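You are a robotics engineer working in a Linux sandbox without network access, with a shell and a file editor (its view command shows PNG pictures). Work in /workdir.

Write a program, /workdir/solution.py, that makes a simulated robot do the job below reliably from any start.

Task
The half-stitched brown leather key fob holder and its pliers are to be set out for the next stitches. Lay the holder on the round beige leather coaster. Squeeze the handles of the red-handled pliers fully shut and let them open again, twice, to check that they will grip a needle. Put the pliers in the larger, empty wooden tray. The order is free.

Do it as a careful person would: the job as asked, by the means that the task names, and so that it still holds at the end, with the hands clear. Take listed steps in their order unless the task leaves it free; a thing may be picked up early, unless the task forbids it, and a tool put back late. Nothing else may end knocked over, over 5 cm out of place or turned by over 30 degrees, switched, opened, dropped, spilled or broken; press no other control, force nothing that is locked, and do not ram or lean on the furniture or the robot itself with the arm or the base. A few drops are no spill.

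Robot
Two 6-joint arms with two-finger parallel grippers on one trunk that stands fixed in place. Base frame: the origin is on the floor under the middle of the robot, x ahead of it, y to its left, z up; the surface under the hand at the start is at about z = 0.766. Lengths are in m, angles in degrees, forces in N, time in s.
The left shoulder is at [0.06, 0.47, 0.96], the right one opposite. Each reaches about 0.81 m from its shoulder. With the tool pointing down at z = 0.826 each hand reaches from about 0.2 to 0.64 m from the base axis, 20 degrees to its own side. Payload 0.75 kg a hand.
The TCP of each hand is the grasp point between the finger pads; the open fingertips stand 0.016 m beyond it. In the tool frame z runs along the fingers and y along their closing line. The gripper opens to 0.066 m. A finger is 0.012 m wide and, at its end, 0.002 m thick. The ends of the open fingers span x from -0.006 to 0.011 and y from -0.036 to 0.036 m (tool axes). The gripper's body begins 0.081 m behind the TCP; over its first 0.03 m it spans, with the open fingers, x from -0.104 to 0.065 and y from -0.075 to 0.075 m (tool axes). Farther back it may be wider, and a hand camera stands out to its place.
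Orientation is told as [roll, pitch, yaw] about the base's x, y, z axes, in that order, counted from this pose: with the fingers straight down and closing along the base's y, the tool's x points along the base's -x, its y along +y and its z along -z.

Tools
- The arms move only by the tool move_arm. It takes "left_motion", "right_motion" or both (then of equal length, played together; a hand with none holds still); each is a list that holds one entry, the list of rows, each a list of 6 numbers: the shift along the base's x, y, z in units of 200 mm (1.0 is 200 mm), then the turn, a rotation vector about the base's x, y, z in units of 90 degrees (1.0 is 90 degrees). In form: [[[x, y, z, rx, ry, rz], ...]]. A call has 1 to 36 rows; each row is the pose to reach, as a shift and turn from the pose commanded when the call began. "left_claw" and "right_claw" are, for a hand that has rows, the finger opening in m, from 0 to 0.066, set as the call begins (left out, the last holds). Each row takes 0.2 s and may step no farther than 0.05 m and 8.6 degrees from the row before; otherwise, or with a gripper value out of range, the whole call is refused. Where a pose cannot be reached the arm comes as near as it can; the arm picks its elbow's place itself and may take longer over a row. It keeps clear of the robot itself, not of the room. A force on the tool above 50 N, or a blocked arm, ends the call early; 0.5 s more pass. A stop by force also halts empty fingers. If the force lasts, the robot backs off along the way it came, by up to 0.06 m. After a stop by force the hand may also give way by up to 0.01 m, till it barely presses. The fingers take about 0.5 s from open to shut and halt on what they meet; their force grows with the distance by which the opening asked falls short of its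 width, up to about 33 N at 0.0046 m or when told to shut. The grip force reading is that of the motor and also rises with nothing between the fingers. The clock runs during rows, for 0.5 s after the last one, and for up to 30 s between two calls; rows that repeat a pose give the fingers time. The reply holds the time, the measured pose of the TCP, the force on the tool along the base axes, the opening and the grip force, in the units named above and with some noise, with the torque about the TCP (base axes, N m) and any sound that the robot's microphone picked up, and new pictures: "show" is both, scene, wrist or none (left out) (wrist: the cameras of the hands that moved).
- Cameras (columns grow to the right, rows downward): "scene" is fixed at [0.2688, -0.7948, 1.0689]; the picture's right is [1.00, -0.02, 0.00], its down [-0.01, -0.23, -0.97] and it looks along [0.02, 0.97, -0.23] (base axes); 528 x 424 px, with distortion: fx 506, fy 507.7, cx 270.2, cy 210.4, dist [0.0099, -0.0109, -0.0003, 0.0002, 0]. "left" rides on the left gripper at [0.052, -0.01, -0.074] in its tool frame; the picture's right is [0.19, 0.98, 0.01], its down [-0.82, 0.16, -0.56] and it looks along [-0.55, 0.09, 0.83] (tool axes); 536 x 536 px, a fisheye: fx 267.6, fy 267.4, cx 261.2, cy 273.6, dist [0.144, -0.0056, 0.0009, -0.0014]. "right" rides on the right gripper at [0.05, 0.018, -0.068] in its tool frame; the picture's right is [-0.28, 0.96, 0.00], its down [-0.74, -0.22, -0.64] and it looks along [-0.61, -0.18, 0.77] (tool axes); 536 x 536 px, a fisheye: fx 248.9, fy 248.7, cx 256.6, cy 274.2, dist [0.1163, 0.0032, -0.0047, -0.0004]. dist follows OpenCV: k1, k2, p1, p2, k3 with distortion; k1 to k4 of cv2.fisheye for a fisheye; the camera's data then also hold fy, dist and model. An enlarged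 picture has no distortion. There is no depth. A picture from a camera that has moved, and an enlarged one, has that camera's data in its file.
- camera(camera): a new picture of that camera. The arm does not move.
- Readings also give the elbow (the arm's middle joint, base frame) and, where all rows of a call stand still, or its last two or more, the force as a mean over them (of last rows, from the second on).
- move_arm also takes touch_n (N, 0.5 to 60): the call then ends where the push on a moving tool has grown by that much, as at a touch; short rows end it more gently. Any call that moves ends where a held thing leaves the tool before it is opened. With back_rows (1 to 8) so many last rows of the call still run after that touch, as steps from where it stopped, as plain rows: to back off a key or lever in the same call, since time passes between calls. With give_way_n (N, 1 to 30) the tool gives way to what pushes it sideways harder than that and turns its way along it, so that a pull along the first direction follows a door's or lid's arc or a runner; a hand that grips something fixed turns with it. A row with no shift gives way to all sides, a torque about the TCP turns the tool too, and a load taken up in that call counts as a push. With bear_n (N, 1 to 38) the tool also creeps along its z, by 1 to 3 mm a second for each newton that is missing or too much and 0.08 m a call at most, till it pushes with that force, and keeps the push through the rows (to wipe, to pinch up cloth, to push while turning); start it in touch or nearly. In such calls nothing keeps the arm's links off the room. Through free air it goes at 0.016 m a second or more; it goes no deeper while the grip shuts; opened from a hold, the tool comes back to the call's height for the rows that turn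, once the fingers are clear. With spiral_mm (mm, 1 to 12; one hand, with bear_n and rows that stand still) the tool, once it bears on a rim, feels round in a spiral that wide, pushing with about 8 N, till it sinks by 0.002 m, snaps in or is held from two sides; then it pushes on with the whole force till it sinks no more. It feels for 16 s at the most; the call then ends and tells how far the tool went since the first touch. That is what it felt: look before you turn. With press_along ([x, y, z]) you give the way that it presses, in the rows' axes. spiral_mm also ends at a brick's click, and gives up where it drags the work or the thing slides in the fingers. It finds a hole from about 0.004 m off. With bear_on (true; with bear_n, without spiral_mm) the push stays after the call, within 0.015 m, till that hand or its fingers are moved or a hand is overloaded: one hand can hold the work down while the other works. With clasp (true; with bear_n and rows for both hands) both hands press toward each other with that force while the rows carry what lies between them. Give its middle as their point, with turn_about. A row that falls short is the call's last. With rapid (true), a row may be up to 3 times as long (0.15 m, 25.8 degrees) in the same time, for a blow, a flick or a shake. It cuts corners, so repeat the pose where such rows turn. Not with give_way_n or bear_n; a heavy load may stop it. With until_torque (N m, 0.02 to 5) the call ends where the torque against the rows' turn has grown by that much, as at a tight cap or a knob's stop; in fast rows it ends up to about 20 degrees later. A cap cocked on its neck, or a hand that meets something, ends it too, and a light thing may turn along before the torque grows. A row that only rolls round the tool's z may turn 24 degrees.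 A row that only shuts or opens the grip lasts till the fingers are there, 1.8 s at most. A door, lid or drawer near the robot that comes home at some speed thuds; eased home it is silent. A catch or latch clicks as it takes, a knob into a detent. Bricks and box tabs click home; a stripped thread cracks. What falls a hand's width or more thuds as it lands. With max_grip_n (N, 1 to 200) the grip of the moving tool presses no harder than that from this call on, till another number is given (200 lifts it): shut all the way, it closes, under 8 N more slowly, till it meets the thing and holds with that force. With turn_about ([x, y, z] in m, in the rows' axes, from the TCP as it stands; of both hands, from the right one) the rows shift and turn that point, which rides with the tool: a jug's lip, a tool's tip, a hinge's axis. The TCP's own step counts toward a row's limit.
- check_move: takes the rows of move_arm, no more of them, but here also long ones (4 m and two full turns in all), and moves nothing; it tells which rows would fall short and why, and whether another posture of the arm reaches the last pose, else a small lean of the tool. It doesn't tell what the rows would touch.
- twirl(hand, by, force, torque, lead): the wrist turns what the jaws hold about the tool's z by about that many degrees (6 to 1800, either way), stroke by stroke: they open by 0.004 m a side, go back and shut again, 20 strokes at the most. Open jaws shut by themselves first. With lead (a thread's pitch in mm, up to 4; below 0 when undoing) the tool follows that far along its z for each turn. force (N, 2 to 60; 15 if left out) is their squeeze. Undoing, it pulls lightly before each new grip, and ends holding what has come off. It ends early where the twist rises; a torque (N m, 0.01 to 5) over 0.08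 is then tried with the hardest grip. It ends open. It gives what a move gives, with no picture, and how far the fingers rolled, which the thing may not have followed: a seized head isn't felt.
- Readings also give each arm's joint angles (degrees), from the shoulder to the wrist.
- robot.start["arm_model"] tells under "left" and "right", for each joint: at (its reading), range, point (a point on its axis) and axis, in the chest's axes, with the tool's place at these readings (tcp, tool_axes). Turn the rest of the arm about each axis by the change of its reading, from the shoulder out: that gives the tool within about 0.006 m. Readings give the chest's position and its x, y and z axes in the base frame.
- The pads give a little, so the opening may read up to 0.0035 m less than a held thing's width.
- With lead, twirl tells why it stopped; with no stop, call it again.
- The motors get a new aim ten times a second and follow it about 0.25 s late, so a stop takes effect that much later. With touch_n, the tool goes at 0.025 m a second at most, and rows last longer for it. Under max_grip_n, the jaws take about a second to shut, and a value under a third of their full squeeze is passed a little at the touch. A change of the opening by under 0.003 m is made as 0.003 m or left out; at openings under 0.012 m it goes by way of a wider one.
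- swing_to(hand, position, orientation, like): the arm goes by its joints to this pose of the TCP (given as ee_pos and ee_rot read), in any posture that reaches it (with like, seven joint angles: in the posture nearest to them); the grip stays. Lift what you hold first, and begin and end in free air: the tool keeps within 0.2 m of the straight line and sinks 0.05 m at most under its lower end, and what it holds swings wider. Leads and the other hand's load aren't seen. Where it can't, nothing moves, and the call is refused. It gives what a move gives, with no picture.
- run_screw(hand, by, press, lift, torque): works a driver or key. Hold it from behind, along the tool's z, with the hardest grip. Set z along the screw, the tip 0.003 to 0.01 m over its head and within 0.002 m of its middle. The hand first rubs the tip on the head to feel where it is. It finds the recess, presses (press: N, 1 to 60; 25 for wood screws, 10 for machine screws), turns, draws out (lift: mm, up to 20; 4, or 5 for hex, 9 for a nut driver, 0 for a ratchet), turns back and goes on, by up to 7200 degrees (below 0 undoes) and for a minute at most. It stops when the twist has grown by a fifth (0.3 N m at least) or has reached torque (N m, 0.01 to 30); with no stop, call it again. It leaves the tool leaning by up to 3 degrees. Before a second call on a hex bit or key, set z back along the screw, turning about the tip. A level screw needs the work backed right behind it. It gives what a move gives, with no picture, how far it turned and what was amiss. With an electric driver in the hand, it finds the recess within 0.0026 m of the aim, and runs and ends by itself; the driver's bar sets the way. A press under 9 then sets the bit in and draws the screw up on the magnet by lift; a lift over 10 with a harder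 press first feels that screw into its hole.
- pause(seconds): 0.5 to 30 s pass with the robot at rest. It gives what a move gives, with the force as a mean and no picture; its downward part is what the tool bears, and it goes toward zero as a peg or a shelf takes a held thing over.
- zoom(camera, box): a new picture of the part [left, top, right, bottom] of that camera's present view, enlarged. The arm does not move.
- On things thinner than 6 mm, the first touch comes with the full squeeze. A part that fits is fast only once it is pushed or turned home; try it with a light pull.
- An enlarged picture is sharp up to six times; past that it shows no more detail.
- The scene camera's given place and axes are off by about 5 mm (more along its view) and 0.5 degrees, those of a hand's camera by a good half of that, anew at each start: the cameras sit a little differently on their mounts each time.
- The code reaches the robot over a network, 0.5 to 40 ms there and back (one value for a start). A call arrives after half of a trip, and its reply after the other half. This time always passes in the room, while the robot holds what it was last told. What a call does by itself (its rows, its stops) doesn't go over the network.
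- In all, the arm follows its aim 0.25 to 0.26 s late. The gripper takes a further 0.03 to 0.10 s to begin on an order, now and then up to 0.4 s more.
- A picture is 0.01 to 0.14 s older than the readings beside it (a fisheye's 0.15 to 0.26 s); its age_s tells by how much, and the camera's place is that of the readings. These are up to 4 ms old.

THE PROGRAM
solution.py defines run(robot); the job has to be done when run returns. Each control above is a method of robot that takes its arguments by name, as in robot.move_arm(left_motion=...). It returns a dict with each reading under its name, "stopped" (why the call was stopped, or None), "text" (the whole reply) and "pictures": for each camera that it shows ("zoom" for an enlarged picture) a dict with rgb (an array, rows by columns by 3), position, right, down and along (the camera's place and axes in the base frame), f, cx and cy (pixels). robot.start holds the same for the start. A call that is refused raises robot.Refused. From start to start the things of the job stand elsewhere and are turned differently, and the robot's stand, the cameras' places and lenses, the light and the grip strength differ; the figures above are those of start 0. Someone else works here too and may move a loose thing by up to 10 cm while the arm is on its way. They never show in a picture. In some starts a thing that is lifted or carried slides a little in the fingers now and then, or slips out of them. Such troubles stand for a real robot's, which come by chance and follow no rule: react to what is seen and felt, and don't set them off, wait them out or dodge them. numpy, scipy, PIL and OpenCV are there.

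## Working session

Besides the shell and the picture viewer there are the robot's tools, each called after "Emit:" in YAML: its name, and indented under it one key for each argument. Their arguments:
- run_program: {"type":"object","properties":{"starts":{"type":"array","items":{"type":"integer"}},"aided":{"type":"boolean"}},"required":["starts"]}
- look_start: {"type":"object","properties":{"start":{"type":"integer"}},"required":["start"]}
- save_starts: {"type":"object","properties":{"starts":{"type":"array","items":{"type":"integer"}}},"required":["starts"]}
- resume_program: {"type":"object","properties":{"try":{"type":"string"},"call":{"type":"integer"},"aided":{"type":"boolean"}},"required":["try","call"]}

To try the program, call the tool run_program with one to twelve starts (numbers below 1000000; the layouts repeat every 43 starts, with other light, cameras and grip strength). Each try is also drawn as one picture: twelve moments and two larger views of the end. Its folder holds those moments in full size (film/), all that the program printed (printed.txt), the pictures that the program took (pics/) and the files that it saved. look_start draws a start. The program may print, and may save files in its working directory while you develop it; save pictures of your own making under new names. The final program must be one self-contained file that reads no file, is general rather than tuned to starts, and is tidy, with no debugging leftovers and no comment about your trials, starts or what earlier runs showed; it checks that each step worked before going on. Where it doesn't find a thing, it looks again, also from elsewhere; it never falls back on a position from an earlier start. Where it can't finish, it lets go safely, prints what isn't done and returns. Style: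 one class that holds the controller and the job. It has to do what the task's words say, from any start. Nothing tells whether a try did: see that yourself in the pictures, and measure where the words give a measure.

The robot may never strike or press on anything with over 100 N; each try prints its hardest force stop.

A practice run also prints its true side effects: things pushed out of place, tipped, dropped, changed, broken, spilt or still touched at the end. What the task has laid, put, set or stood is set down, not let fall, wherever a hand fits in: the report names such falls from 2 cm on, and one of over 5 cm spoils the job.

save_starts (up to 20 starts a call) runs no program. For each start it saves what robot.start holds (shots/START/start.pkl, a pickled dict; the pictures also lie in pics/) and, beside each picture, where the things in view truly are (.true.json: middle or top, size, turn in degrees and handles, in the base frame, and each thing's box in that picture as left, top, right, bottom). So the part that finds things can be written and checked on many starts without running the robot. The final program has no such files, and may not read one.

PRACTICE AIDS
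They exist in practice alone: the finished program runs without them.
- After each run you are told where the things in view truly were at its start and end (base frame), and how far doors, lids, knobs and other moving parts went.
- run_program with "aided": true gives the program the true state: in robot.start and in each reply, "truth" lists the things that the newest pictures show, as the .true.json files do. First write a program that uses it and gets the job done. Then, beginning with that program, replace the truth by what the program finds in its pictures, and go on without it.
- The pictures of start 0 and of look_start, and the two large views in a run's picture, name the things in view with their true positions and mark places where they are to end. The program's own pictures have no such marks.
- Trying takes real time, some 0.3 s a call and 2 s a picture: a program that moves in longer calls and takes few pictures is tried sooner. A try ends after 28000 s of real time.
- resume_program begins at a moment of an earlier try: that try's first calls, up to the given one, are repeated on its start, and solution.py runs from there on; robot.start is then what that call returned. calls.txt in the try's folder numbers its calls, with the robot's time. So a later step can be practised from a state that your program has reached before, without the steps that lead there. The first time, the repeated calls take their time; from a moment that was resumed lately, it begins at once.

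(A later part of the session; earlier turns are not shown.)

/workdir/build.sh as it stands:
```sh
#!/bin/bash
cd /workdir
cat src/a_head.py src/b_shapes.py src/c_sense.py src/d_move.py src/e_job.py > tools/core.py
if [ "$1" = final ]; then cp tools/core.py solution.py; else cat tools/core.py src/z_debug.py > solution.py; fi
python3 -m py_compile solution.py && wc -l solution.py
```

Emit:
run_program:
  starts: [55,111,114,63,72,50]
  aided: true

```text
start 55: the program ran to its end; ended at 243 s after 119 calls; force stops 0; side effects: none; picture: runs/027_start55/film.png
truly, at the start (base frame, m): leather key fob holder middle [0.584, -0.064, 0.858], turned -148.0 degrees; leather coaster blank middle [0.419, 0.07, 0.847], turned -99.0 degrees; pliers handle middle [0.275, -0.085, 0.851], turned to 11.0 degrees (shut 11.0, open 0.0); needle-nose pliers middle [0.275, -0.113, 0.85], turned -20.0 degrees; finished work tray middle [0.354, -0.294, 0.859], turned -91.0 degrees; spare harness needle middle [0.485, -0.022, 0.846], turned -56.0 degrees; broken needle point middle [0.523, 0.07, 0.846], turned -80.0 degrees; spare harness needle middle [0.524, 0.048, 0.846], turned -77.0 degrees; spare harness needle middle [0.55, 0.012, 0.846], turned -116.0 degrees; opened needle packet middle [0.538, 0.174, 0.846], its own corners [[0.498, 0.207, 0.846], [0.508, 0.132, 0.846], [0.577, 0.14, 0.846], [0.568, 0.216, 0.846]], 100% lying open; bone folder middle [0.579, 0.092, 0.849], turned -25.0 degrees; clamp screw middle [0.549, 0.255, 0.935], turned to 0.0 degrees (shut 0.0, open 720.0); car key fob unlock button middle [0.566, -0.066, 0.862], slid to -0.0 (shut 0.0, open 0.001); car key fob lock button middle [0.573, -0.078, 0.862], slid to -0.0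 (shut 0.0, open 0.001); lid middle [0.403, -0.544, 0.99], turned 5.0 degrees; thread burner middle [0.514, -0.38, 0.855], turned -87.0 degrees
truly, at the end (base frame, m): leather key fob holder middle [0.418, 0.071, 0.862], turned -149.0 degrees; leather coaster blank middle [0.42, 0.071, 0.847], turned -99.0 degrees; pliers handle middle [0.339, -0.302, 0.857], turned to 11.0 degrees (shut 11.0, open 0.0); needle-nose pliers middle [0.364, -0.291, 0.857], turned 95.0 degrees; finished work tray middle [0.347, -0.293, 0.859], turned -92.0 degrees; lid middle [0.403, -0.544, 0.99], turned 5.0 degrees; edge gum bottle middle [0.403, -0.544, 0.92], turned 5.0 degrees; clamp jaw middle [0.55, 0.337, 0.937], slid to 0.0 (shut 0.0, open 0.008); thread burner button middle [0.515, -0.394, 0.864], slid to -0.0 (shut 0.0, open 0.002); leather offcut middle [0.513, 0.43, 0.847], turned 45.0 degrees; thread burner middle [0.514, -0.38, 0.855], turned -87.0 degrees; clamp screw middle [0.549, 0.255, 0.935], turned to 0.0 degrees (shut 0.0, open 720.0); thread spool middle [0.591, -0.438, 0.868], turned -52.0 degrees; car key fob unlock button middle [0.4, 0.069, 0.866], slid to -0.0 (shut 0.0, open 0.001); leather offcut middle [0.633, 0.452, 0.847], turned -21.0 degrees; opened needle packet middle [0.538, 0.174, 0.846], its own corners [[0.498, 0.207, 0.846], [0.508, 0.132, 0.846], [0.577, 0.14, 0.846], [0.568, 0.216, 0.846]], 100% lying open
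truly, parts that move: pliers handle turns from 11 (shut) to 0 (open) degrees: 11 at the start, -0 to 11 on the way, 11 at the end; clamp screw turns from 0 (shut) to 720 (open) degrees: 0 at the start, 0 to 0 on the way, 0 at the end; car key fob unlock button slides from 0 (shut) to 1 (open) mm: -0 at the start, -0 to -0 on the way, -0 at the end; car key fob lock button slides from 0 (shut) to 1 (open) mm: -0 at the start, -0 to -0 on the way, -0 at the end; thread burner button slides from 0 (shut) to 2 (open) mm: -0 at the start, -0 to -0 on the way, -0 at the end; clamp jaw slides from 0 (shut) to 8 (open) mm: 0 at the start, 0 to 0 on the way, 0 at the end
calls 119 cpu 66

start 111: the program ran to its end; ended at 294 s after 141 calls; force stops 0; side effects: none; picture: runs/027_start111/film.png
truly, at the start (base frame, m): leather key fob holder middle [0.203, 0.994, 0.775], turned -63.0 degrees; leather coaster blank middle [0.06, 0.747, 0.766], turned 125.0 degrees; pliers handle middle [0.23, 0.708, 0.769], turned to 11.0 degrees (shut 11.0, open 0.0); needle-nose pliers middle [0.222, 0.731, 0.768], turned 179.0 degrees; finished work tray middle [0.438, 0.725, 0.776], turned 36.0 degrees; spare harness needle middle [0.078, 0.866, 0.764], turned 33.0 degrees; lid middle [-0.122, 0.797, 0.885], turned -160.0 degrees; clamp screw middle [-0.085, 0.987, 0.845], turned to 0.0 degrees (shut 0.0, open 720.0); saddle tan dye bottle middle [-0.122, 0.797, 0.827], turned -160.0 degrees; opened needle packet middle [-0.013, 0.971, 0.765], its own corners [[-0.046, 0.938, 0.764], [0.022, 0.941, 0.764], [0.02, 1.003, 0.764], [-0.049, 1.001, 0.764]], 100% lying open; bone folder middle [0.064, 1.001, 0.767], turned 60.0 degrees; car key fob middle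 [0.202, 0.996, 0.773], turned -63.0 degrees; clamp jaw middle [-0.159, 0.994, 0.846], slid to 0.0 (shut 0.0, open 0.008); waxed thread middle [0.27, 0.921, 0.765]; glue spatula middle [0.04, 1.086, 0.767], turned 23.0 degrees; waxed thread middle [0.194, 1.061, 0.767]
truly, at the end (base frame, m): leather key fob holder middle [0.065, 0.746, 0.779], turned -67.0 degrees; leather coaster blank middle [0.062, 0.749, 0.766], turned 126.0 degrees; pliers handle middle [0.434, 0.719, 0.774], turned to 11.0 degrees (shut 11.0, open 0.0); needle-nose pliers middle [0.418, 0.738, 0.774], turned -158.0 degrees; finished work tray middle [0.439, 0.725, 0.776], turned 36.0 degrees; car key fob lock button middle [0.077, 0.735, 0.783], slid to -0.0 (shut 0.0, open 0.001); car key fob unlock button middle [0.065, 0.73, 0.783], slid to -0.0 (shut 0.0, open 0.001); thread tail middle [0.104, 0.744, 0.768]; car key fob middle [0.064, 0.748, 0.776], turned -67.0 degrees
truly, parts that move: pliers handle turns from 11 (shut) to 0 (open) degrees: 11 at the start, -0 to 11 on the way, 11 at the end; clamp screw turns from 0 (shut) to 720 (open) degrees: 0 at the start, 0 to 0 on the way, 0 at the end; clamp jaw slides from 0 (shut) to 8 (open) mm: 0 at the start, 0 to 0 on the way, 0 at the end; car key fob unlock button slides from 0 (shut) to 1 (open) mm: -0 at the start, -0 to -0 on the way, -0 at the end; car key fob lock button slides from 0 (shut) to 1 (open) mm: -0 at the start, -0 to -0 on the way, -0 at the end; thread burner button slides from 0 (shut) to 2 (open) mm: -0 at the start, -0 to -0 on the way, -0 at the end; red key loop rivet slides from 0 (shut) to 2 (open) mm: -0 at the start, -0 to -0 on the way, -0 at the end
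calls 141 cpu 89

start 114: the program ran to its end; ended at 264 s after 129 calls; force stops 0; side effects: none; picture: runs/027_start114/film.png
truly, at the start (base frame, m): leather key fob holder middle [0.543, -0.486, 0.769], turned -150.0 degrees; leather coaster blank middle [0.362, -0.326, 0.76], turned 113.0 degrees; pliers handle middle [0.288, -0.445, 0.763], turned to 11.0 degrees (shut 11.0, open 0.0); needle-nose pliers middle [0.273, -0.426, 0.763], turned -160.0 degrees; finished work tray middle [0.269, -0.799, 0.77], turned 176.0 degrees; clamp jaw middle [0.525, -0.13, 0.839], slid to 0.0 (shut 0.0, open 0.007); clamp screw middle [0.521, -0.202, 0.838], turned to 0.0 degrees (shut 0.0, open 720.0); leather offcut middle [0.568, -0.053, 0.76], turned 57.0 degrees; waxed thread middle [0.489, -0.548, 0.759]; leather offcut middle [0.592, -0.065, 0.76], turned -15.0 degrees; punching pad middle [0.592, 0.125, 0.789], turned -95.0 degrees; granite slab middle [0.592, 0.125, 0.772], turned -92.0 degrees; bone folder middle [0.543, -0.348, 0.761], turned -27.0 degrees; opened needle packet middle [0.509, -0.274, 0.759], its own corners [[0.475, -0.243, 0.759], [0.481, -0.311, 0.759], [0.543, -0.305, 0.759], [0.536, -0.238, 0.759]], 100% lying open; thread burner middle [0.505, -0.682, 0.766], turned -26.0 degrees; thread burner button middle [0.516, -0.687, 0.775], slid to -0.0 (shut 0.0, open 0.002)
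truly, at the end (base frame, m): leather key fob holder middle [0.362, -0.328, 0.773], turned -161.0 degrees; leather coaster blank middle [0.362, -0.326, 0.76], turned 113.0 degrees; pliers handle middle [0.273, -0.806, 0.769], turned to 11.0 degrees (shut 11.0, open 0.0); needle-nose pliers middle [0.264, -0.783, 0.768], turned -178.0 degrees; finished work tray middle [0.27, -0.797, 0.77], turned 176.0 degrees; car key fob lock button middle [0.35, -0.338, 0.777], slid to -0.0 (shut 0.0, open 0.001); car key fob unlock button middle [0.346, -0.326, 0.777], slid to -0.0 (shut 0.0, open 0.001); car key fob middle [0.365, -0.327, 0.77], turned -161.0 degrees; waxed thread middle [0.434, -0.489, 0.76]; waxed thread middle [0.502, -0.461, 0.764]; bone folder middle [0.543, -0.348, 0.761], turned -27.0 degrees; opened needle packet middle [0.509, -0.274, 0.759], its own corners [[0.475, -0.243, 0.759], [0.481, -0.311, 0.759], [0.543, -0.305, 0.759], [0.536, -0.238, 0.759]], 100% lying open; clamp screw middle [0.521, -0.202, 0.838], turned to 0.0 degrees (shut 0.0, open 720.0); clamp jaw middle [0.525, -0.13, 0.839], slid to 0.0 (shut 0.0, open 0.007); thread burner middle [0.505, -0.682, 0.766], turned -26.0 degrees; thread burner button middle [0.516, -0.687, 0.775], slid to -0.0 (shut 0.0, open 0.002)
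truly, parts that move: pliers handle turns from 11 (shut) to 0 (open) degrees: 11 at the start, -0 to 11 on the way, 11 at the end; clamp jaw slides from 0 (shut) to 7 (open) mm: 0 at the start, 0 to 0 on the way, 0 at the end; clamp screw turns from 0 (shut) to 720 (open) degrees: 0 at the start, 0 to 0 on the way, 0 at the end; thread burner button slides from 0 (shut) to 2 (open) mm: -0 at the start, -0 to -0 on the way, -0 at the end; car key fob unlock button slides from 0 (shut) to 1 (open) mm: -0 at the start, -0 to -0 on the way, -0 at the end; car key fob lock button slides from 0 (shut) to 1 (open) mm: -0 at the start, -0 to -0 on the way, -0 at the end; red key loop ring turns from -140 (shut) to 140 (open) degrees: -0 at the start, -0 to -0 on the way, -0 at the end
calls 129 cpu 76

start 63: the program ran to its end; ended at 342 s after 178 calls; force stops 0; side effects: none; picture: runs/027_start63/film.png
truly, at the start (base frame, m): leather key fob holder middle [0.598, 0.15, 0.768], turned -142.0 degrees; leather coaster blank middle [0.419, 0.365, 0.759], turned 42.0 degrees; pliers handle middle [0.322, 0.057, 0.762], turned to 11.0 degrees (shut 11.0, open 0.0); needle-nose pliers middle [0.342, 0.043, 0.761], turned 36.0 degrees; finished work tray middle [0.388, -0.107, 0.768], turned 109.0 degrees; clamp screw middle [0.538, 0.433, 0.838], turned to 0.0 degrees (shut 0.0, open 720.0); broken needle point middle [0.469, 0.284, 0.758], turned -60.0 degrees; spare harness needle middle [0.465, 0.228, 0.758], turned -129.0 degrees; opened needle packet middle [0.535, 0.359, 0.758], its own corners [[0.497, 0.385, 0.757], [0.512, 0.318, 0.757], [0.573, 0.332, 0.757], [0.558, 0.399, 0.757]], 100% lying open; clamp jaw middle [0.532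, 0.507, 0.839], slid to 0.0 (shut 0.0, open 0.008); bone folder middle [0.58, 0.289, 0.76], turned -19.0 degrees; thread burner button middle [0.539, -0.143, 0.774], slid to -0.0 (shut 0.0, open 0.002); thread burner middle [0.545, -0.132, 0.765], turned -118.0 degrees; pen pot middle [0.392, 0.567, 0.808], turned 77.0 degrees; glue spatula middle [0.656, 0.327, 0.76], turned -13.0 degrees; waxed thread middle [0.56, 0.068, 0.759]
truly, at the end (base frame, m): leather key fob holder middle [0.419, 0.365, 0.772], turned -169.0 degrees; leather coaster blank middle [0.422, 0.364, 0.759], turned 41.0 degrees; pliers handle middle [0.411, -0.185, 0.767], turned to 11.0 degrees (shut 11.0, open 0.0); needle-nose pliers middle [0.393, -0.201, 0.767], turned -68.0 degrees; finished work tray middle [0.403, -0.198, 0.768], turned 110.0 degrees; car key fob unlock button middle [0.402, 0.369, 0.776], slid to -0.0 (shut 0.0, open 0.001); car key fob lock button middle [0.405, 0.356, 0.776], slid to -0.0 (shut 0.0, open 0.001); car key fob middle [0.421, 0.366, 0.769], turned -169.0 degrees; pen pot middle [0.392, 0.567, 0.808], turned 77.0 degrees; thread tail middle [0.429, 0.317, 0.761]; clamp screw middle [0.538, 0.433, 0.838], turned to 0.0 degrees (shut 0.0, open 720.0); clamp jaw middle [0.532, 0.507, 0.839], slid to 0.0 (shut 0.0, open 0.008); opened needle packet middle [0.535, 0.359, 0.758], its own corners [[0.497, 0.385, 0.757], [0.512, 0.318, 0.757], [0.573, 0.332, 0.757], [0.558, 0.399, 0.757]], 100% lying open; leather offcut middle [0.534, 0.609, 0.758], turned 35.0 degrees; bone folder middle [0.58, 0.289, 0.76], turned -19.0 degrees; leather offcut middle [0.625, 0.455, 0.758], turned -105.0 degrees
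truly, parts that move: pliers handle turns from 11 (shut) to 0 (open) degrees: 11 at the start, -0 to 11 on the way, 11 at the end; clamp screw turns from 0 (shut) to 720 (open) degrees: 0 at the start, 0 to 0 on the way, 0 at the end; clamp jaw slides from 0 (shut) to 8 (open) mm: 0 at the start, 0 to 0 on the way, 0 at the end; thread burner button slides from 0 (shut) to 2 (open) mm: -0 at the start, -0 to -0 on the way, -0 at the end; car key fob unlock button slides from 0 (shut) to 1 (open) mm: -0 at the start, -0 to -0 on the way, -0 at the end; car key fob lock button slides from 0 (shut) to 1 (open) mm: -0 at the start, -0 to -0 on the way, -0 at the end; red key loop rivet slides from 0 (shut) to 2 (open) mm: 0 at the start, 0 to 0 on the way, 0 at the end; brown key loop rivet slides from 0 (shut) to 2 (open) mm: 0 at the start, 0 to 0 on the way, 0 at the end
Trouble: the tray is no longer where it was
calls 178 cpu 90

start 72: the program ran to its end; ended at 261 s after 125 calls; force stops 0; side effects: none; picture: runs/027_start72/film.png
truly, at the start (base frame, m): leather key fob holder middle [0.537, -0.1, 0.767], turned -151.0 degrees; leather coaster blank middle [0.317, 0.091, 0.757], turned 54.0 degrees; pliers handle middle [0.322, -0.101, 0.76], turned to 11.0 degrees (shut 11.0, open 0.0); needle-nose pliers middle [0.304, -0.118, 0.76], turned -66.0 degrees; finished work tray middle [0.304, -0.434, 0.767], turned -43.0 degrees; thread burner button middle [0.403, -0.334, 0.772], slid to -0.0 (shut 0.0, open 0.002); thread burner middle [0.407, -0.322, 0.764], turned -111.0 degrees; thread spool middle [0.519, -0.439, 0.777], turned -96.0 degrees; waxed thread middle [0.459, -0.195, 0.762]; pencil middle [0.563, -0.368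, 0.759], turned -159.0 degrees; snap setting anvil middle [0.61, -0.411, 0.768], turned -148.0 degrees; spare harness needle middle [0.415, 0.029, 0.756], turned -142.0 degrees; broken needle point middle [0.442, 0.018, 0.756], turned -134.0 degrees; dye dish middle [0.598, -0.505, 0.773], turned -94.0 degrees; spare harness needle middle [0.468, -0.05, 0.756], turned -143.0 degrees; ballpoint pen middle [0.632, -0.195, 0.76], turned 158.0 degrees
truly, at the end (base frame, m): leather key fob holder middle [0.314, 0.091, 0.77], turned -141.0 degrees; leather coaster blank middle [0.317, 0.092, 0.757], turned 54.0 degrees; pliers handle middle [0.301, -0.446, 0.766], turned to 11.0 degrees (shut 11.0, open 0.0); needle-nose pliers middle [0.309, -0.422, 0.766], turned 143.0 degrees; finished work tray middle [0.304, -0.435, 0.767], turned -43.0 degrees; thread burner button middle [0.403, -0.334, 0.772], slid to -0.0 (shut 0.0, open 0.002); thread burner middle [0.407, -0.322, 0.764], turned -111.0 degrees; lid middle [0.314, -0.689, 0.87], turned -50.0 degrees; thread spool middle [0.519, -0.439, 0.777], turned -96.0 degrees; saddle tan dye bottle middle [0.314, -0.689, 0.815], turned -50.0 degrees; clamp jaw middle [0.527, 0.262, 0.838], slid to 0.0 (shut 0.0, open 0.008); leather wallet back middle [0.485, -0.616, 0.759], turned -90.0 degrees; clamp screw middle [0.522, 0.188, 0.837], turned to 0.0 degrees (shut 0.0, open 720.0); pencil middle [0.563, -0.368, 0.759], turned -159.0 degrees; leather offcut middle [0.572, 0.341, 0.757], turned 34.0 degrees; harness needle middle [0.508, -0.22, 0.756], turned 119.0 degrees
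truly, parts that move: pliers handle turns from 11 (shut) to 0 (open) degrees: 11 at the start, -0 to 11 on the way, 11 at the end; thread burner button slides from 0 (shut) to 2 (open) mm: -0 at the start, -0 to -0 on the way, -0 at the end; clamp jaw slides from 0 (shut) to 8 (open) mm: 0 at the start, 0 to 0 on the way, 0 at the end; clamp screw turns from 0 (shut) to 720 (open) degrees: 0 at the start, 0 to 0 on the way, 0 at the end; car key fob lock button slides from 0 (shut) to 1 (open) mm: -0 at the start, -0 to -0 on the way, -0 at the end; car key fob unlock button slides from 0 (shut) to 1 (open) mm: -0 at the start, -0 to -0 on the way, -0 at the end; burnisher spindle turns from 0 (shut) to 360 (open) degrees: 0 at the start, 0 to 0 on the way, 0 at the end; burnisher switch turns from -13 (shut) to 13 (open) degrees: -13 at the start, -13 to -13 on the way, -13 at the end
calls 125 cpu 89

start 50: the program ran to its end; ended at 233 s after 119 calls; force stops 0; side effects: none; picture: runs/027_start50/film.png
truly, at the start (base frame, m): leather key fob holder middle [0.512, 0.017, 0.757], turned -141.0 degrees; leather coaster blank middle [0.286, 0.127, 0.747], turned 77.0 degrees; pliers handle middle [0.238, -0.016, 0.75], turned to 11.0 degrees (shut 11.0, open 0.0); needle-nose pliers middle [0.214, -0.023, 0.75], turned -92.0 degrees; finished work tray middle [0.355, -0.173, 0.757], turned -81.0 degrees; broken needle point middle [0.402, 0.127, 0.746], turned -92.0 degrees; spare harness needle middle [0.37, 0.13, 0.746], turned -49.0 degrees; spare harness needle middle [0.409, 0.075, 0.746], turned -88.0 degrees; spare harness needle middle [0.465, 0.085, 0.746], turned -81.0 degrees; bone folder middle [0.49, 0.153, 0.749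], turned -18.0 degrees; clamp screw middle [0.446, 0.294, 0.825], turned to 0.0 degrees (shut 0.0, open 720.0); opened needle packet middle [0.445, 0.221, 0.746], its own corners [[0.406, 0.246, 0.746], [0.423, 0.18, 0.746], [0.483, 0.196, 0.746], [0.466, 0.261, 0.746]], 100% lying open; car key fob unlock button middle [0.496, 0.012, 0.761], slid to -0.0 (shut 0.0, open 0.001); car key fob lock button middle [0.504, 0.003, 0.761], slid to -0.0 (shut 0.0, open 0.001); car key fob middle [0.513, 0.019, 0.754], turned -141.0 degrees; waxed thread middle [0.468, -0.053, 0.746]
truly, at the end (base frame, m): leather key fob holder middle [0.286, 0.121, 0.76], turned -130.0 degrees; leather coaster blank middle [0.289, 0.123, 0.747], turned 78.0 degrees; pliers handle middle [0.356, -0.173, 0.756], turned to 11.0 degrees (shut 11.0, open 0.0); needle-nose pliers middle [0.332, -0.178, 0.756], turned -97.0 degrees; finished work tray middle [0.348, -0.172, 0.757], turned -80.0 degrees; clamp jaw middle [0.438, 0.366, 0.827], slid to 0.0 (shut 0.0, open 0.008); clamp screw middle [0.446, 0.294, 0.825], turned to 0.0 degrees (shut 0.0, open 720.0); pen pot middle [0.404, -0.564, 0.795], turned -19.0 degrees; leather offcut middle [0.451, 0.438, 0.747], turned 4.0 degrees; punching pad middle [0.465, 0.629, 0.778], turned -86.0 degrees; opened needle packet middle [0.445, 0.221, 0.746], its own corners [[0.406, 0.246, 0.746], [0.423, 0.18, 0.746], [0.483, 0.196, 0.746], [0.466, 0.261, 0.746]], 100% lying open; granite slab middle [0.465, 0.629, 0.76], turned -83.0 degrees; car key fob middle [0.288, 0.122, 0.758], turned -130.0 degrees; thread burner button middle [0.482, -0.207, 0.762], slid to -0.0 (shut 0.0, open 0.002); car key fob unlock button middle [0.272, 0.113, 0.764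], slid to -0.0 (shut 0.0, open 0.001); leather wallet back middle [0.552, -0.494, 0.749], turned -80.0 degrees
truly, parts that move: pliers handle turns from 11 (shut) to 0 (open) degrees: 11 at the start, -0 to 11 on the way, 11 at the end; clamp screw turns from 0 (shut) to 720 (open) degrees: 0 at the start, 0 to 0 on the way, 0 at the end; car key fob unlock button slides from 0 (shut) to 1 (open) mm: -0 at the start, -0 to -0 on the way, -0 at the end; car key fob lock button slides from 0 (shut) to 1 (open) mm: -0 at the start, -0 to -0 on the way, -0 at the end; thread burner button slides from 0 (shut) to 2 (open) mm: -0 at the start, -0 to -0 on the way, -0 at the end; clamp jaw slides from 0 (shut) to 8 (open) mm: 0 at the start, 0 to 0 on the way, 0 at the end; red key loop ring turns from -140 (shut) to 140 (open) degrees: -0 at the start, -0 to -0 on the way, -0 at the end; press ram slides from 0 (shut) to 26 (open) mm: -0 at the start, -0 to -0 on the way, -0 at the end
calls 119 cpu 71
```

```bash
cd /workdir && ./build.sh final && cp solution.py final_v2.py && wc -l solution.py && sed -n 1,420p solution.py
```

```text
1253 solution.py
1253 solution.py
"""Sets out a leather key fob holder and its pliers for the next stitches.

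Each hand first photographs the bench from several places. Features matched between these pictures
give the errors of its joint readings and the height of the bench. The things are then found by their
outlines, and looked at again right before they are taken, before they are set down, and afterwards.

Lengths are in m and angles in radians. A hand's pose is (tip, axes): the point midway between the
ends of its fingers, and the tool's axes as columns.
"""
from contextlib import suppress
from types import SimpleNamespace

import cv2
import numpy as np
from scipy.ndimage import map_coordinates
from scipy.optimize import minimize
from scipy.spatial.transform import Rotation

DEG = np.pi / 180
UP = np.array([0.0, 0.0, 1.0])
DOWNWARD = np.diag([-1.0, 1.0, -1.0])
SIDE = {"left": 1, "right": -1}

OPEN, EMPTY = 0.066, 0.003  # finger openings: the widest, and one that shows there is nothing between them
TIP = np.array([0.004, 0.0, 0.016])  # the fingers' ends in the tool frame
TIP_HALF_WIDTH = 0.005
# The gripper's outer corners in tool axes, counted from the tip: those of the shut fingers, and of the body.
FINGERS = np.array([[x * (TIP_HALF_WIDTH + 0.25 * min(h, 0.055)), y * (0.003 + 0.4 * h), -h]
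                    for h in np.arange(6) * 0.015 for x in (1, -1) for y in (1, -1)])
BODY = np.array([[x, side * y, z] for side in (1, -1)
                 for x, y, z in [(0.065, 0.03, -0.078), (0.0, 0.075, -0.081), (-0.125, 0.03, -0.095)]]) - TIP
PLATE_CORNER, PLATE_TOP = (0.176, 0.606), 0.84  # of the plate that the arms stand on, with the margin that they keep

UPPER_ARM_KINK = 11.3 * DEG  # the upper arm leans by this much when the shoulder reads zero
MAX_STRETCH = 0.601  # from shoulder to wrist
SOFTNESS = np.array([0.3, 0.36, 0.2, 0.0, 0.8, 0.0]) * DEG  # how far each joint gives per N m
# The friction of each joint in N m, going back and going forward: a constant, and a part per m of reach.
FRICTION = np.array([[-0.3, -0.85, -1.7, 0, -0.37, 0], [0.3, 0.6, 1.7, 0, 0.37, 0]])
FRICTION_PER_REACH = np.array([[0, -6.0, 0, 0, 0, 0], [0, 2.8, 0, 0, 0, 0]])
BRISK, STEADY, CALM, GENTLE = 0.04, 0.026, 0.018, 0.006  # the longest step of a row

# Likely errors of the readings from shoulder to tool (5) and of the camera's turn on its mount (3).
ERROR_SPREAD = np.array([0.2, 0.2, 3.0, 3.0, 3.0, 0.15, 0.15, 0.15]) * DEG

# The bearings of the sectors that make up the left arm's reach; the right arm mirrors them.
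SECTORS = np.array([-38, 12, 62, 112]) * DEG
# From where a sector is photographed: the distance from the shoulder, the bearing and yaw within it, and the pitch.
SURVEY = np.array([[0.25, 22, 38, 0], [0.415, 23, 38, 0], [0.555, 4, 18, 10],
                   [0.564, -15, 3, 15], [0.475, -22, 38, -5], [0.355, -2, 58, -5]]) * [1, DEG, DEG, DEG]
PARK = (0.27, 0.42)
# Heights of the tips over the bench: clear of everything, for a look at one thing, before a grasp, and with a load.
HIGH, LOOKOUT, HOVER, CARRY = 0.2, 0.15, 0.11, 0.019
PRESS = 0.004  # how far below a surface the tips are sent to be sure that they touch it


# ---------------------------------------------------------------------------------------- geometry

def other(hand):
    return "left" if hand == "right" else "right"


def length(v):
    return np.linalg.norm(v, axis=-1)


def unit(v):
    return v / (length(v)[..., None] + 1e-12)


def dot(a, b):
    return np.sum(a * b, axis=-1)


def apply(matrix, v):
    return np.einsum("...ij,...j->...i", matrix, v)


def wrap(angle):
    return (angle + np.pi) % (2 * np.pi) - np.pi


def heading(yaw):
    return np.stack([np.cos(yaw), np.sin(yaw)], axis=-1)


def turned(xy, yaw):
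    """Plane vectors turned by yaw."""
    xy = np.asarray(xy, float)
    return xy[..., :1] * heading(yaw) + xy[..., 1:] * heading(yaw + np.pi / 2)


def at_height(xy, z):
    xy = np.asarray(xy, float)
    return np.stack(np.broadcast_arrays(xy[..., 0], xy[..., 1], z), axis=-1)


def rotation(vector):
    vector = np.asarray(vector, float)
    return Rotation.from_rotvec(vector.reshape(-1, 3)).as_matrix().reshape(vector.shape + (3,))


def rotation_vector(matrix):
    return Rotation.from_matrix(matrix).as_rotvec()


def tool_axes(yaw, pitch=0.0, roll=0.0):
    """Fingers down and closing across yaw; pitch swings their ends toward yaw, roll tips the closing line."""
    angles = np.stack(np.broadcast_arrays(yaw, roll, -pitch), axis=-1)
    return Rotation.from_euler("ZXY", angles.reshape(-1, 3)).as_matrix().reshape(angles.shape + (3,)) @ DOWNWARD


def lean_and_yaw(axes):
    """Splits tool axes into a level rotation vector and the yaw of the upright tool."""
    normal = np.cross(-UP, axes[..., 2])
    lean = unit(normal) * np.arctan2(length(normal), -axes[..., 2, 2])[..., None]
    upright = rotation(-lean) @ axes
    return lean, np.arctan2(-upright[..., 1, 0], -upright[..., 0, 0])


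def combinations(*choices):
    return np.stack(np.meshgrid(*choices, indexing="ij"), axis=-1).reshape(-1, len(choices))


def grid(centre, half, step):
    """Plane points around centre; the first index runs along x, the second along y."""
    x, y = (c + np.arange(-h, h, step) for c, h in zip(centre, np.broadcast_to(half, 2)))
    return np.stack(np.meshgrid(x, y, indexing="ij"), axis=-1)


def curve(start, goal, bow, share):
    """Coordinates at shares of the way from start to goal; bow holds the way's swerve to the left and its S-bend."""
    swerve = np.asarray(bow) @ np.sin(np.outer([np.pi, 2 * np.pi], share))
    left = np.r_[turned(unit((goal - start)[:2]), np.pi / 2), np.zeros(4)]
    return start + share[:, None] * (goal - start) + swerve[..., None] * left


# ---------------------------------------------------------------------------------------- pictures

def fisheye_radius(picture, angle):
    return angle * np.polyval(np.r_[picture["dist"][::-1], 1.0], angle ** 2)


def to_pixels(picture, rays):
    across = length(rays[..., :2]) + 1e-12
    radius = fisheye_radius(picture, np.minimum(np.arctan2(across, rays[..., 2]), 1.35))
    scaled = rays[..., :2] * (radius / across)[..., None]
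    return (scaled * [picture["f"], picture["fy"]] + [picture["cx"], picture["cy"]]).astype(np.float32)


def to_rays(picture, pixels):
    scaled = (pixels - [picture["cx"], picture["cy"]]) / [picture["f"], picture["fy"]]
    angles = np.linspace(0, 1.35, 1000)
    angle = np.interp(length(scaled), fisheye_radius(picture, angles), angles)
    return at_height(unit(scaled) * np.sin(angle)[..., None], np.cos(angle))


def sample(image, pixels):
    return cv2.remap(image, pixels[..., 0], pixels[..., 1], cv2.INTER_LINEAR, borderMode=cv2.BORDER_REPLICATE)


def clear_pixels(picture, mount, mount_axes, opening):
    """Marks what a hand's picture shows of the room: inside the lens circle, and not the gripper."""
    rows, columns = np.indices(picture["rgb"].shape[:2])
    rays = to_rays(picture, np.stack([columns, rows], axis=-1))
    in_tool = rays @ mount_axes.T
    clear = (rays[..., 2] > np.cos(59 * DEG)) & (in_tool[..., 2] > 0.2)
    for side in (1, -1):
        normals = np.array([[0, -side, 0], [0, side, 0.4], [1, 0, 0.29], [-1, 0, 0.21], [0, 0, 1]])
        limits = np.array([0, 0.003, TIP_HALF_WIDTH, TIP_HALF_WIDTH, 0]) + 0.0025
        rate = in_tool @ normals.T + 1e-12
        crossing = (limits - normals @ (mount - TIP - [0, side * opening / 2, 0])) / rate
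        enters, leaves = np.where(rate < 0, crossing, 0).max(-1), np.where(rate > 0, crossing, 0.2).min(-1)
        clear &= np.maximum(enters, 0) > leaves
    return np.pad(clear[1:-1, 1:-1], 1).astype(np.float32)


def mount_from_fingers(pictures, mount, mount_axes):
    """Corrects the camera's place in the tool frame by where its pictures show the open fingers' ends."""
    brightest = np.sort([p["rgb"].max(axis=2) for p in pictures], axis=0)[-2].astype(np.float32)
    plane = grid(TIP[:2], (0.016, 0.046), 0.0001)
    x, y = plane[:, 0, 0], plane[0, :, 1]
    fitted = mount.copy()
    for _ in range(3):
        image = sample(brightest, to_pixels(pictures[0], (at_height(plane, TIP[2]) - fitted) @ mount_axes))
        dark = image < (np.percentile(image, 2) + np.median(image)) / 2
        corners = []
        for side in (1, -1):
            inner = np.where(dark & (side * y > 0.02), side * y, 1.0).min(axis=1)
            edge = inner < inner.min() + 0.001
            corners.append((x[edge].max(), side * np.median(inner[edge])))
        corners = np.array(corners)
        scale = OPEN / (corners[0, 1] - corners[1, 1])
        fitted = TIP + [TIP_HALF_WIDTH, 0, 0] - scale * (at_height(corners.mean(axis=0), TIP[2]) - fitted)
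    return fitted if length(fitted - mount) < 0.015 else mount


def features(picture, clear):
    grey = cv2.cvtColor(picture["rgb"], cv2.COLOR_RGB2GRAY)
    mask = cv2.erode(clear.astype(np.uint8), np.ones((9, 9), np.uint8))
    points, marks = cv2.SIFT_create(2500, contrastThreshold=0.008).detectAndCompute(grey, mask)
    if marks is None:
        return np.zeros((0, 3)), np.zeros((0, 128), np.float32)
    return to_rays(picture, np.array([p.pt for p in points])), np.sqrt(marks / (marks.sum(1, keepdims=True) + 1))


def matched_rays(first, second):
    """Rays to the same spots in two views, as rows of two camera-frame directions."""
    if min(len(first.marks), len(second.marks)) < 20:
        return np.zeros((0, 6))
    pairs = [(a.queryIdx, a.trainIdx) for a, b in cv2.BFMatcher().knnMatch(first.marks, second.marks, k=2)
             if a.distance < 0.75 * b.distance]
    if len(pairs) < 15:
        return np.zeros((0, 6))
    a, b = (view.rays[list(index)] for view, index in zip((first, second), zip(*pairs)))
    _, good = cv2.findEssentialMat(a[:, :2] / a[:, 2:], b[:, :2] / b[:, 2:], np.eye(3), cv2.RANSAC, 0.999, 0.005)
    if good is None or good.sum() < 12:
        return np.zeros((0, 6))
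    return np.c_[a, b][good.ravel() > 0]


def streaks(tones):
    """For each pixel of the bench at 1 mm: how much of a thin grey line runs through it, and of a thin dark one."""
    greyness, lightness = tones @ np.float32([-0.5, -0.5, 1]), tones @ np.float32([0, 0.5, 0.5])
    grey = np.zeros_like(greyness)
    for angle in np.arange(16) * np.pi / 16:
        along, across = np.moveaxis(turned(grid((0.5, 0.5), 9.5, 1), -angle), -1, 0)
        window = np.exp(-(along / 7) ** 4 - (across / 1.3) ** 2 / 2)
        kernel = window * (np.average(across ** 2, weights=window) - across ** 2)
        line, shift = cv2.filter2D(greyness, -1, kernel / np.abs(kernel).sum()), np.rint(7 * heading(angle)).astype(int)
        grey = np.maximum(grey, np.minimum(np.roll(line, shift, (0, 1)), np.roll(line, -shift, (0, 1))))
    dark = cv2.morphologyEx(cv2.GaussianBlur(lightness, (0, 0), 0.8), cv2.MORPH_BLACKHAT, np.ones((7, 7)))
    return np.dstack([cv2.dilate(grey, np.ones((3, 3))), cv2.blur(cv2.dilate(dark, np.ones((7, 7))), (5, 5))])


def robust_step(residuals, x, tolerance, spread):
    """One Gauss-Newton step that ignores residuals far beyond their tolerance and pulls x toward zero."""
    r = residuals(x)
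    weight = 1 / (1 + (r / tolerance) ** 2) / max(1.0, tolerance)
    slope = np.array([(residuals(x + 1e-6 * e) - r) * weight / 1e-6 for e in np.eye(len(x))])
    return x - np.linalg.solve(slope @ slope.T + np.diag(spread ** -2), slope @ (r * weight) + x / spread ** 2)


# ------------------------------------------------------------------------------------------ shapes

def edge_points(polygon, spacing, bright_inside=True):
    """Points along a counterclockwise polygon, as rows of x, y and the direction to the brighter side."""
    closed = np.r_[polygon, polygon[:1]]
    run = np.r_[0, np.cumsum(length(np.diff(closed, axis=0)))]
    marks = np.arange(spacing / 2, run[-1], spacing)
    before, after = (np.stack([np.interp(marks + d, run, c) for c in closed.T], axis=1) for d in (-2e-4, 2e-4))
    along = np.arctan2(*(after - before).T[::-1])
    return np.c_[(before + after) / 2, along + (np.pi / 2 if bright_inside else -np.pi / 2)]


def rounded_box(half_x, half_y, radius, x=0.0):
    corners = np.array([[1, 1], [-1, 1], [-1, -1], [1, -1]]) * [half_x - radius, half_y - radius] + [x, 0]
    return np.concatenate([c + radius * heading((k + np.linspace(0, 1, 12)) * np.pi / 2)
                           for k, c in enumerate(corners)])


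def handle_spine(x):
    """Points on the middle line of the left handle, and its direction there; the jaws point along x from the pivot."""
    cubic = np.polyfit([-0.084, -0.0753, -0.0635, -0.0496, -0.0345, -0.0195],
                       [0.0201, 0.0215, 0.0219, 0.0203, 0.0162, 0.0101], 3)
    return np.c_[x, np.polyval(cubic, x)], np.arctan(np.polyval(np.polyder(cubic), x))


def handle_edges():
    """The outlines of both red handles."""
    spine, slope = handle_spine(np.linspace(-0.084, -0.023, 12))
    cap = np.linspace(-np.pi / 2, np.pi / 2, 8)
    polygon = np.r_[spine + HANDLE_RADIUS * heading(slope - np.pi / 2),
                    spine[-1] + HANDLE_RADIUS * heading(slope[-1] + cap),
                    (spine + HANDLE_RADIUS * heading(slope + np.pi / 2))[::-1],
                    spine[0] - HANDLE_RADIUS * heading(slope[0] + cap)]
    edges = edge_points(polygon, 0.004)
    return np.r_[edges, edges * [1, -1, -1]]


def layer(z, edges, shown=(-np.inf, np.inf), either_way=False):
    """Edges at height z; each shows while the camera's slant toward its bright side is in this range."""
    return SimpleNamespace(z=z, edges=edges, shown=shown, rectify=np.abs if either_way else np.positive)


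LIGHTNESS = np.float32([0.0, 1.0, 0.0])  # weights of the logarithms of red, green and blue
PALENESS = np.float32([0.0, 0.3, 0.7])
WARMTH = np.float32([1.0, 0.0, -1.0])
REDNESS = np.float32([1.0, -1.6, 0.6])
HANDLE_RADIUS, HOLDER_TOP = 0.0042, 0.0193
COASTER_RADIUS, COASTER_TOP = 0.0467, 0.0035
TRAY_INSIDE, TRAY_WALL, TRAY_FLOOR, TRAY_RIM = np.array([0.094, 0.064]), 0.005, 0.006, 0.025
FLANGE = np.array([[39.5, 18], [23, 27.5], [-31, 27.5], [-39.5, 17],
                   [-39.5, -17], [-31, -27.5], [23, -27.5], [39.5, -18]]) / 1000

# Each thing at size 1: the edges it is known by, the yaws and sizes to try, the scores that prove it
# at a new place and at its known one, and the corners of the ground that it covers.
SHAPES = {
    "pliers": SimpleNamespace(
        layers=[layer(HANDLE_RADIUS, handle_edges())],
        colour=REDNESS, contrast=0.2, yaws=np.arange(0, 360, 6) * DEG, sizes=(0.96, 1.04, 1.12),
        sure=0.62, in_place=0.66,
        outline=np.array([[0.03, 0], [-0.055, 0.026], [-0.089, 0.025], [-0.089, -0.025], [-0.055, -0.026]])),
    "holder": SimpleNamespace(
        layers=[layer(HOLDER_TOP, edge_points(rounded_box(0.0084, 0.0135, 0.005, -0.0145), 0.002, False)),
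                layer(0.0102, edge_points(rounded_box(0.0313, 0.0213, 0.009, 0.0026), 0.003), (-np.inf, 0.2)),
                layer(0.0015, edge_points(FLANGE, 0.007, False), (-0.1, np.inf))],
        colour=LIGHTNESS, contrast=0.2, yaws=np.arange(0, 360, 10) * DEG, sizes=(0.97, 1.09),
        sure=0.5, in_place=0.58,
        outline=FLANGE),
    "coaster": SimpleNamespace(
        layers=[layer(COASTER_TOP, edge_points(rounded_box(*[COASTER_RADIUS] * 3), 0.004))],
        colour=PALENESS, contrast=0.045, yaws=[0.0], sizes=np.arange(0.9, 1.2, 0.04),
        sure=0.6, in_place=0.4,
        outline=COASTER_RADIUS * heading(np.arange(12) * 30 * DEG)),
    "tray": SimpleNamespace(
        layers=[layer(TRAY_RIM, edge_points(rounded_box(*TRAY_INSIDE, 0.001), 0.008, False)),
                layer(TRAY_RIM, edge_points(rounded_box(*TRAY_INSIDE + TRAY_WALL, 0.002), 0.016), either_way=True)],
        colour=LIGHTNESS, contrast=0.06, yaws=np.arange(0, 180, 3) * DEG, sizes=np.arange(0.87, 1.2, 0.04),
        sure=0.6, in_place=0.68,
        outline=(TRAY_INSIDE + TRAY_WALL) * np.array([[1, 1], [-1, 1], [-1, -1], [1, -1]])),
}
BASES = {"pliers": "tray", "holder": "coaster"}


def placed(thing, xy, yaw, lift=0.0):
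    """The same thing at another place, or at many; lift is its height over the bench."""
    return SimpleNamespace(xy=xy, yaw=yaw, size=thing.size, lift=lift)


def outline(name, thing):
    """The corners of the ground that a thing covers."""
    return thing.xy[..., None, :] + thing.size * turned(SHAPES[name].outline, np.asarray(thing.yaw)[..., None])


def displacement(name, before, after):
    """How far the outline of a thing has shifted between two sightings."""
    if name == "coaster":
        return length(after.xy - before.xy)
    return length(outline(name, before)[:, None] - outline(name, after)).min(axis=1).max()


def depth_inside(tray, points):
    """How far plane points lie inside the tray's walls; negative outside."""
    return np.min(TRAY_INSIDE * tray.size - np.abs(turned(points - tray.xy, -tray.yaw)), axis=-1)


def ground(name, thing):
    """Points spread over the ground that a thing covers, and a little beyond."""
    corners = outline(name, thing)
    middle = corners.mean(axis=-2, keepdims=True)
    rim = np.concatenate([corners, (corners + np.roll(corners, 1, axis=-2)) / 2], axis=-2)
    return np.concatenate([middle + share * (rim - middle) for share in (0.3, 0.7, 1.1)], axis=-2)


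def gripper_corners(tip, axes, opening):
    """The outer corners of the fingers, from their ends upward, and those of the gripper's body."""
    spread = np.asarray(opening)[..., None, None] / 2 * np.sign(FINGERS) * [0, 1, 0]
    return [tip[..., None, :] + corners @ np.swapaxes(axes, -1, -2) for corners in (FINGERS + spread, BODY)]


def hold(name, spots, opening, widths, force=200, max_skew=6, rolls=(-3, 0, 3)):
    """A way to grip a thing at spots of x, y, direction and cost, with all the grasps that it allows."""
    index, end, skew, pitch, roll = combinations(np.arange(len(spots)), (0, 180), np.arange(-max_skew, max_skew + 1, 3),
                                                 np.arange(-30, 51, 5), rolls).T
    x, y, yaw, cost = np.array(spots, float)[index].T
    cost = cost + (skew / 6) ** 2 + (pitch / 50) ** 2 + (roll / 3) ** 2 + end / 900
    columns = [x, y, 0 * x, yaw + end * DEG, skew * DEG, pitch * DEG, roll * DEG, 0 * x + opening, cost]
    grasps = np.rec.fromarrays(columns, names="x, y, height, yaw, skew, pitch, roll, opening, cost")
    return SimpleNamespace(name=name, grasps=grasps, plain=grasps[(skew == 0) & (roll == 0) & (cost < 0.9)],
                           widths=widths, force=force)


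def handle_spots():
    """Spots on either handle; the nearer to the pliers' middle of weight, the better."""
    left = np.c_[np.c_[handle_spine(np.array([-0.04, -0.055, -0.07]))], [0.0, 1.0, 3.0]]
    return np.r_[left, left * [1, -1, -1, 1]]


def holder_hold(widths, **limits):
    """A light hold across the holder that keeps off the threads, which leave the middle of its right side."""
    grip = hold("holder", [(0, 0, 0, 0)], OPEN, widths, force=12, **limits)
    for grasps in (grip.grasps, grip.plain):
        grasps.x = (np.where(grasps.skew > 7 * DEG, 0.016, -0.012) - 0.012 * np.tan(grasps.skew)
                    + 0.003 * np.tan(grasps.pitch) * np.cos(grasps.yaw))
        grasps.y = -0.02 * grasps.roll * np.cos(grasps.yaw)
    return grip


BOTH_HANDLES = hold("pliers", [(-0.06, 0, 0, 0)], OPEN, (0.035, 0.042))
ONE_HANDLE = hold("pliers", handle_spots(), 0.026, (0.004, 0.012), rolls=(-6, -3, 0, 3, 6))  # leaves the pliers open
BOTH_EDGES = holder_hold((0.0505, 0.063), max_skew=3)
# Tipped sideways, the upper finger passes over the flange to the dome, which leaves room to come askew.
EDGE_AND_DOME = holder_hold((0.043, 0.063), max_skew=30, rolls=(-10, 10))


def squared_up(grasps):
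    """Grasps as they are once the closing fingers have turned the thing into line."""
    grasps = grasps.copy()
    grasps.skew = 0.0
    return grasps


class Job:
    """The controller of both arms, and the job that they do."""

    def __init__(self, robot):
        self.robot = robot
        self.state = dict(robot.start)
        self.arms = {hand: self.describe_arm(hand) for hand in SIDE}
        self.focus = self.locate_work()
        distance = {hand: length(self.focus - arm.shoulder[:2]) for hand, arm in self.arms.items()}
        nearer, farther = sorted(distance, key=distance.get)
        self.hands = [nearer, farther] if distance[farther] < 0.95 else [nearer]  # those that take part
        self.room = None  # for each mm around the focus, the distance to loose things that have no part in the job
        self.front = None  # a line that lies safely on the bench, along its near edge
        self.squeezes = 0
        self.set_down_by = {}

    def describe_arm(self, hand):
        model, picture = self.state["arm_model"][hand], self.state["pictures"][hand]
```

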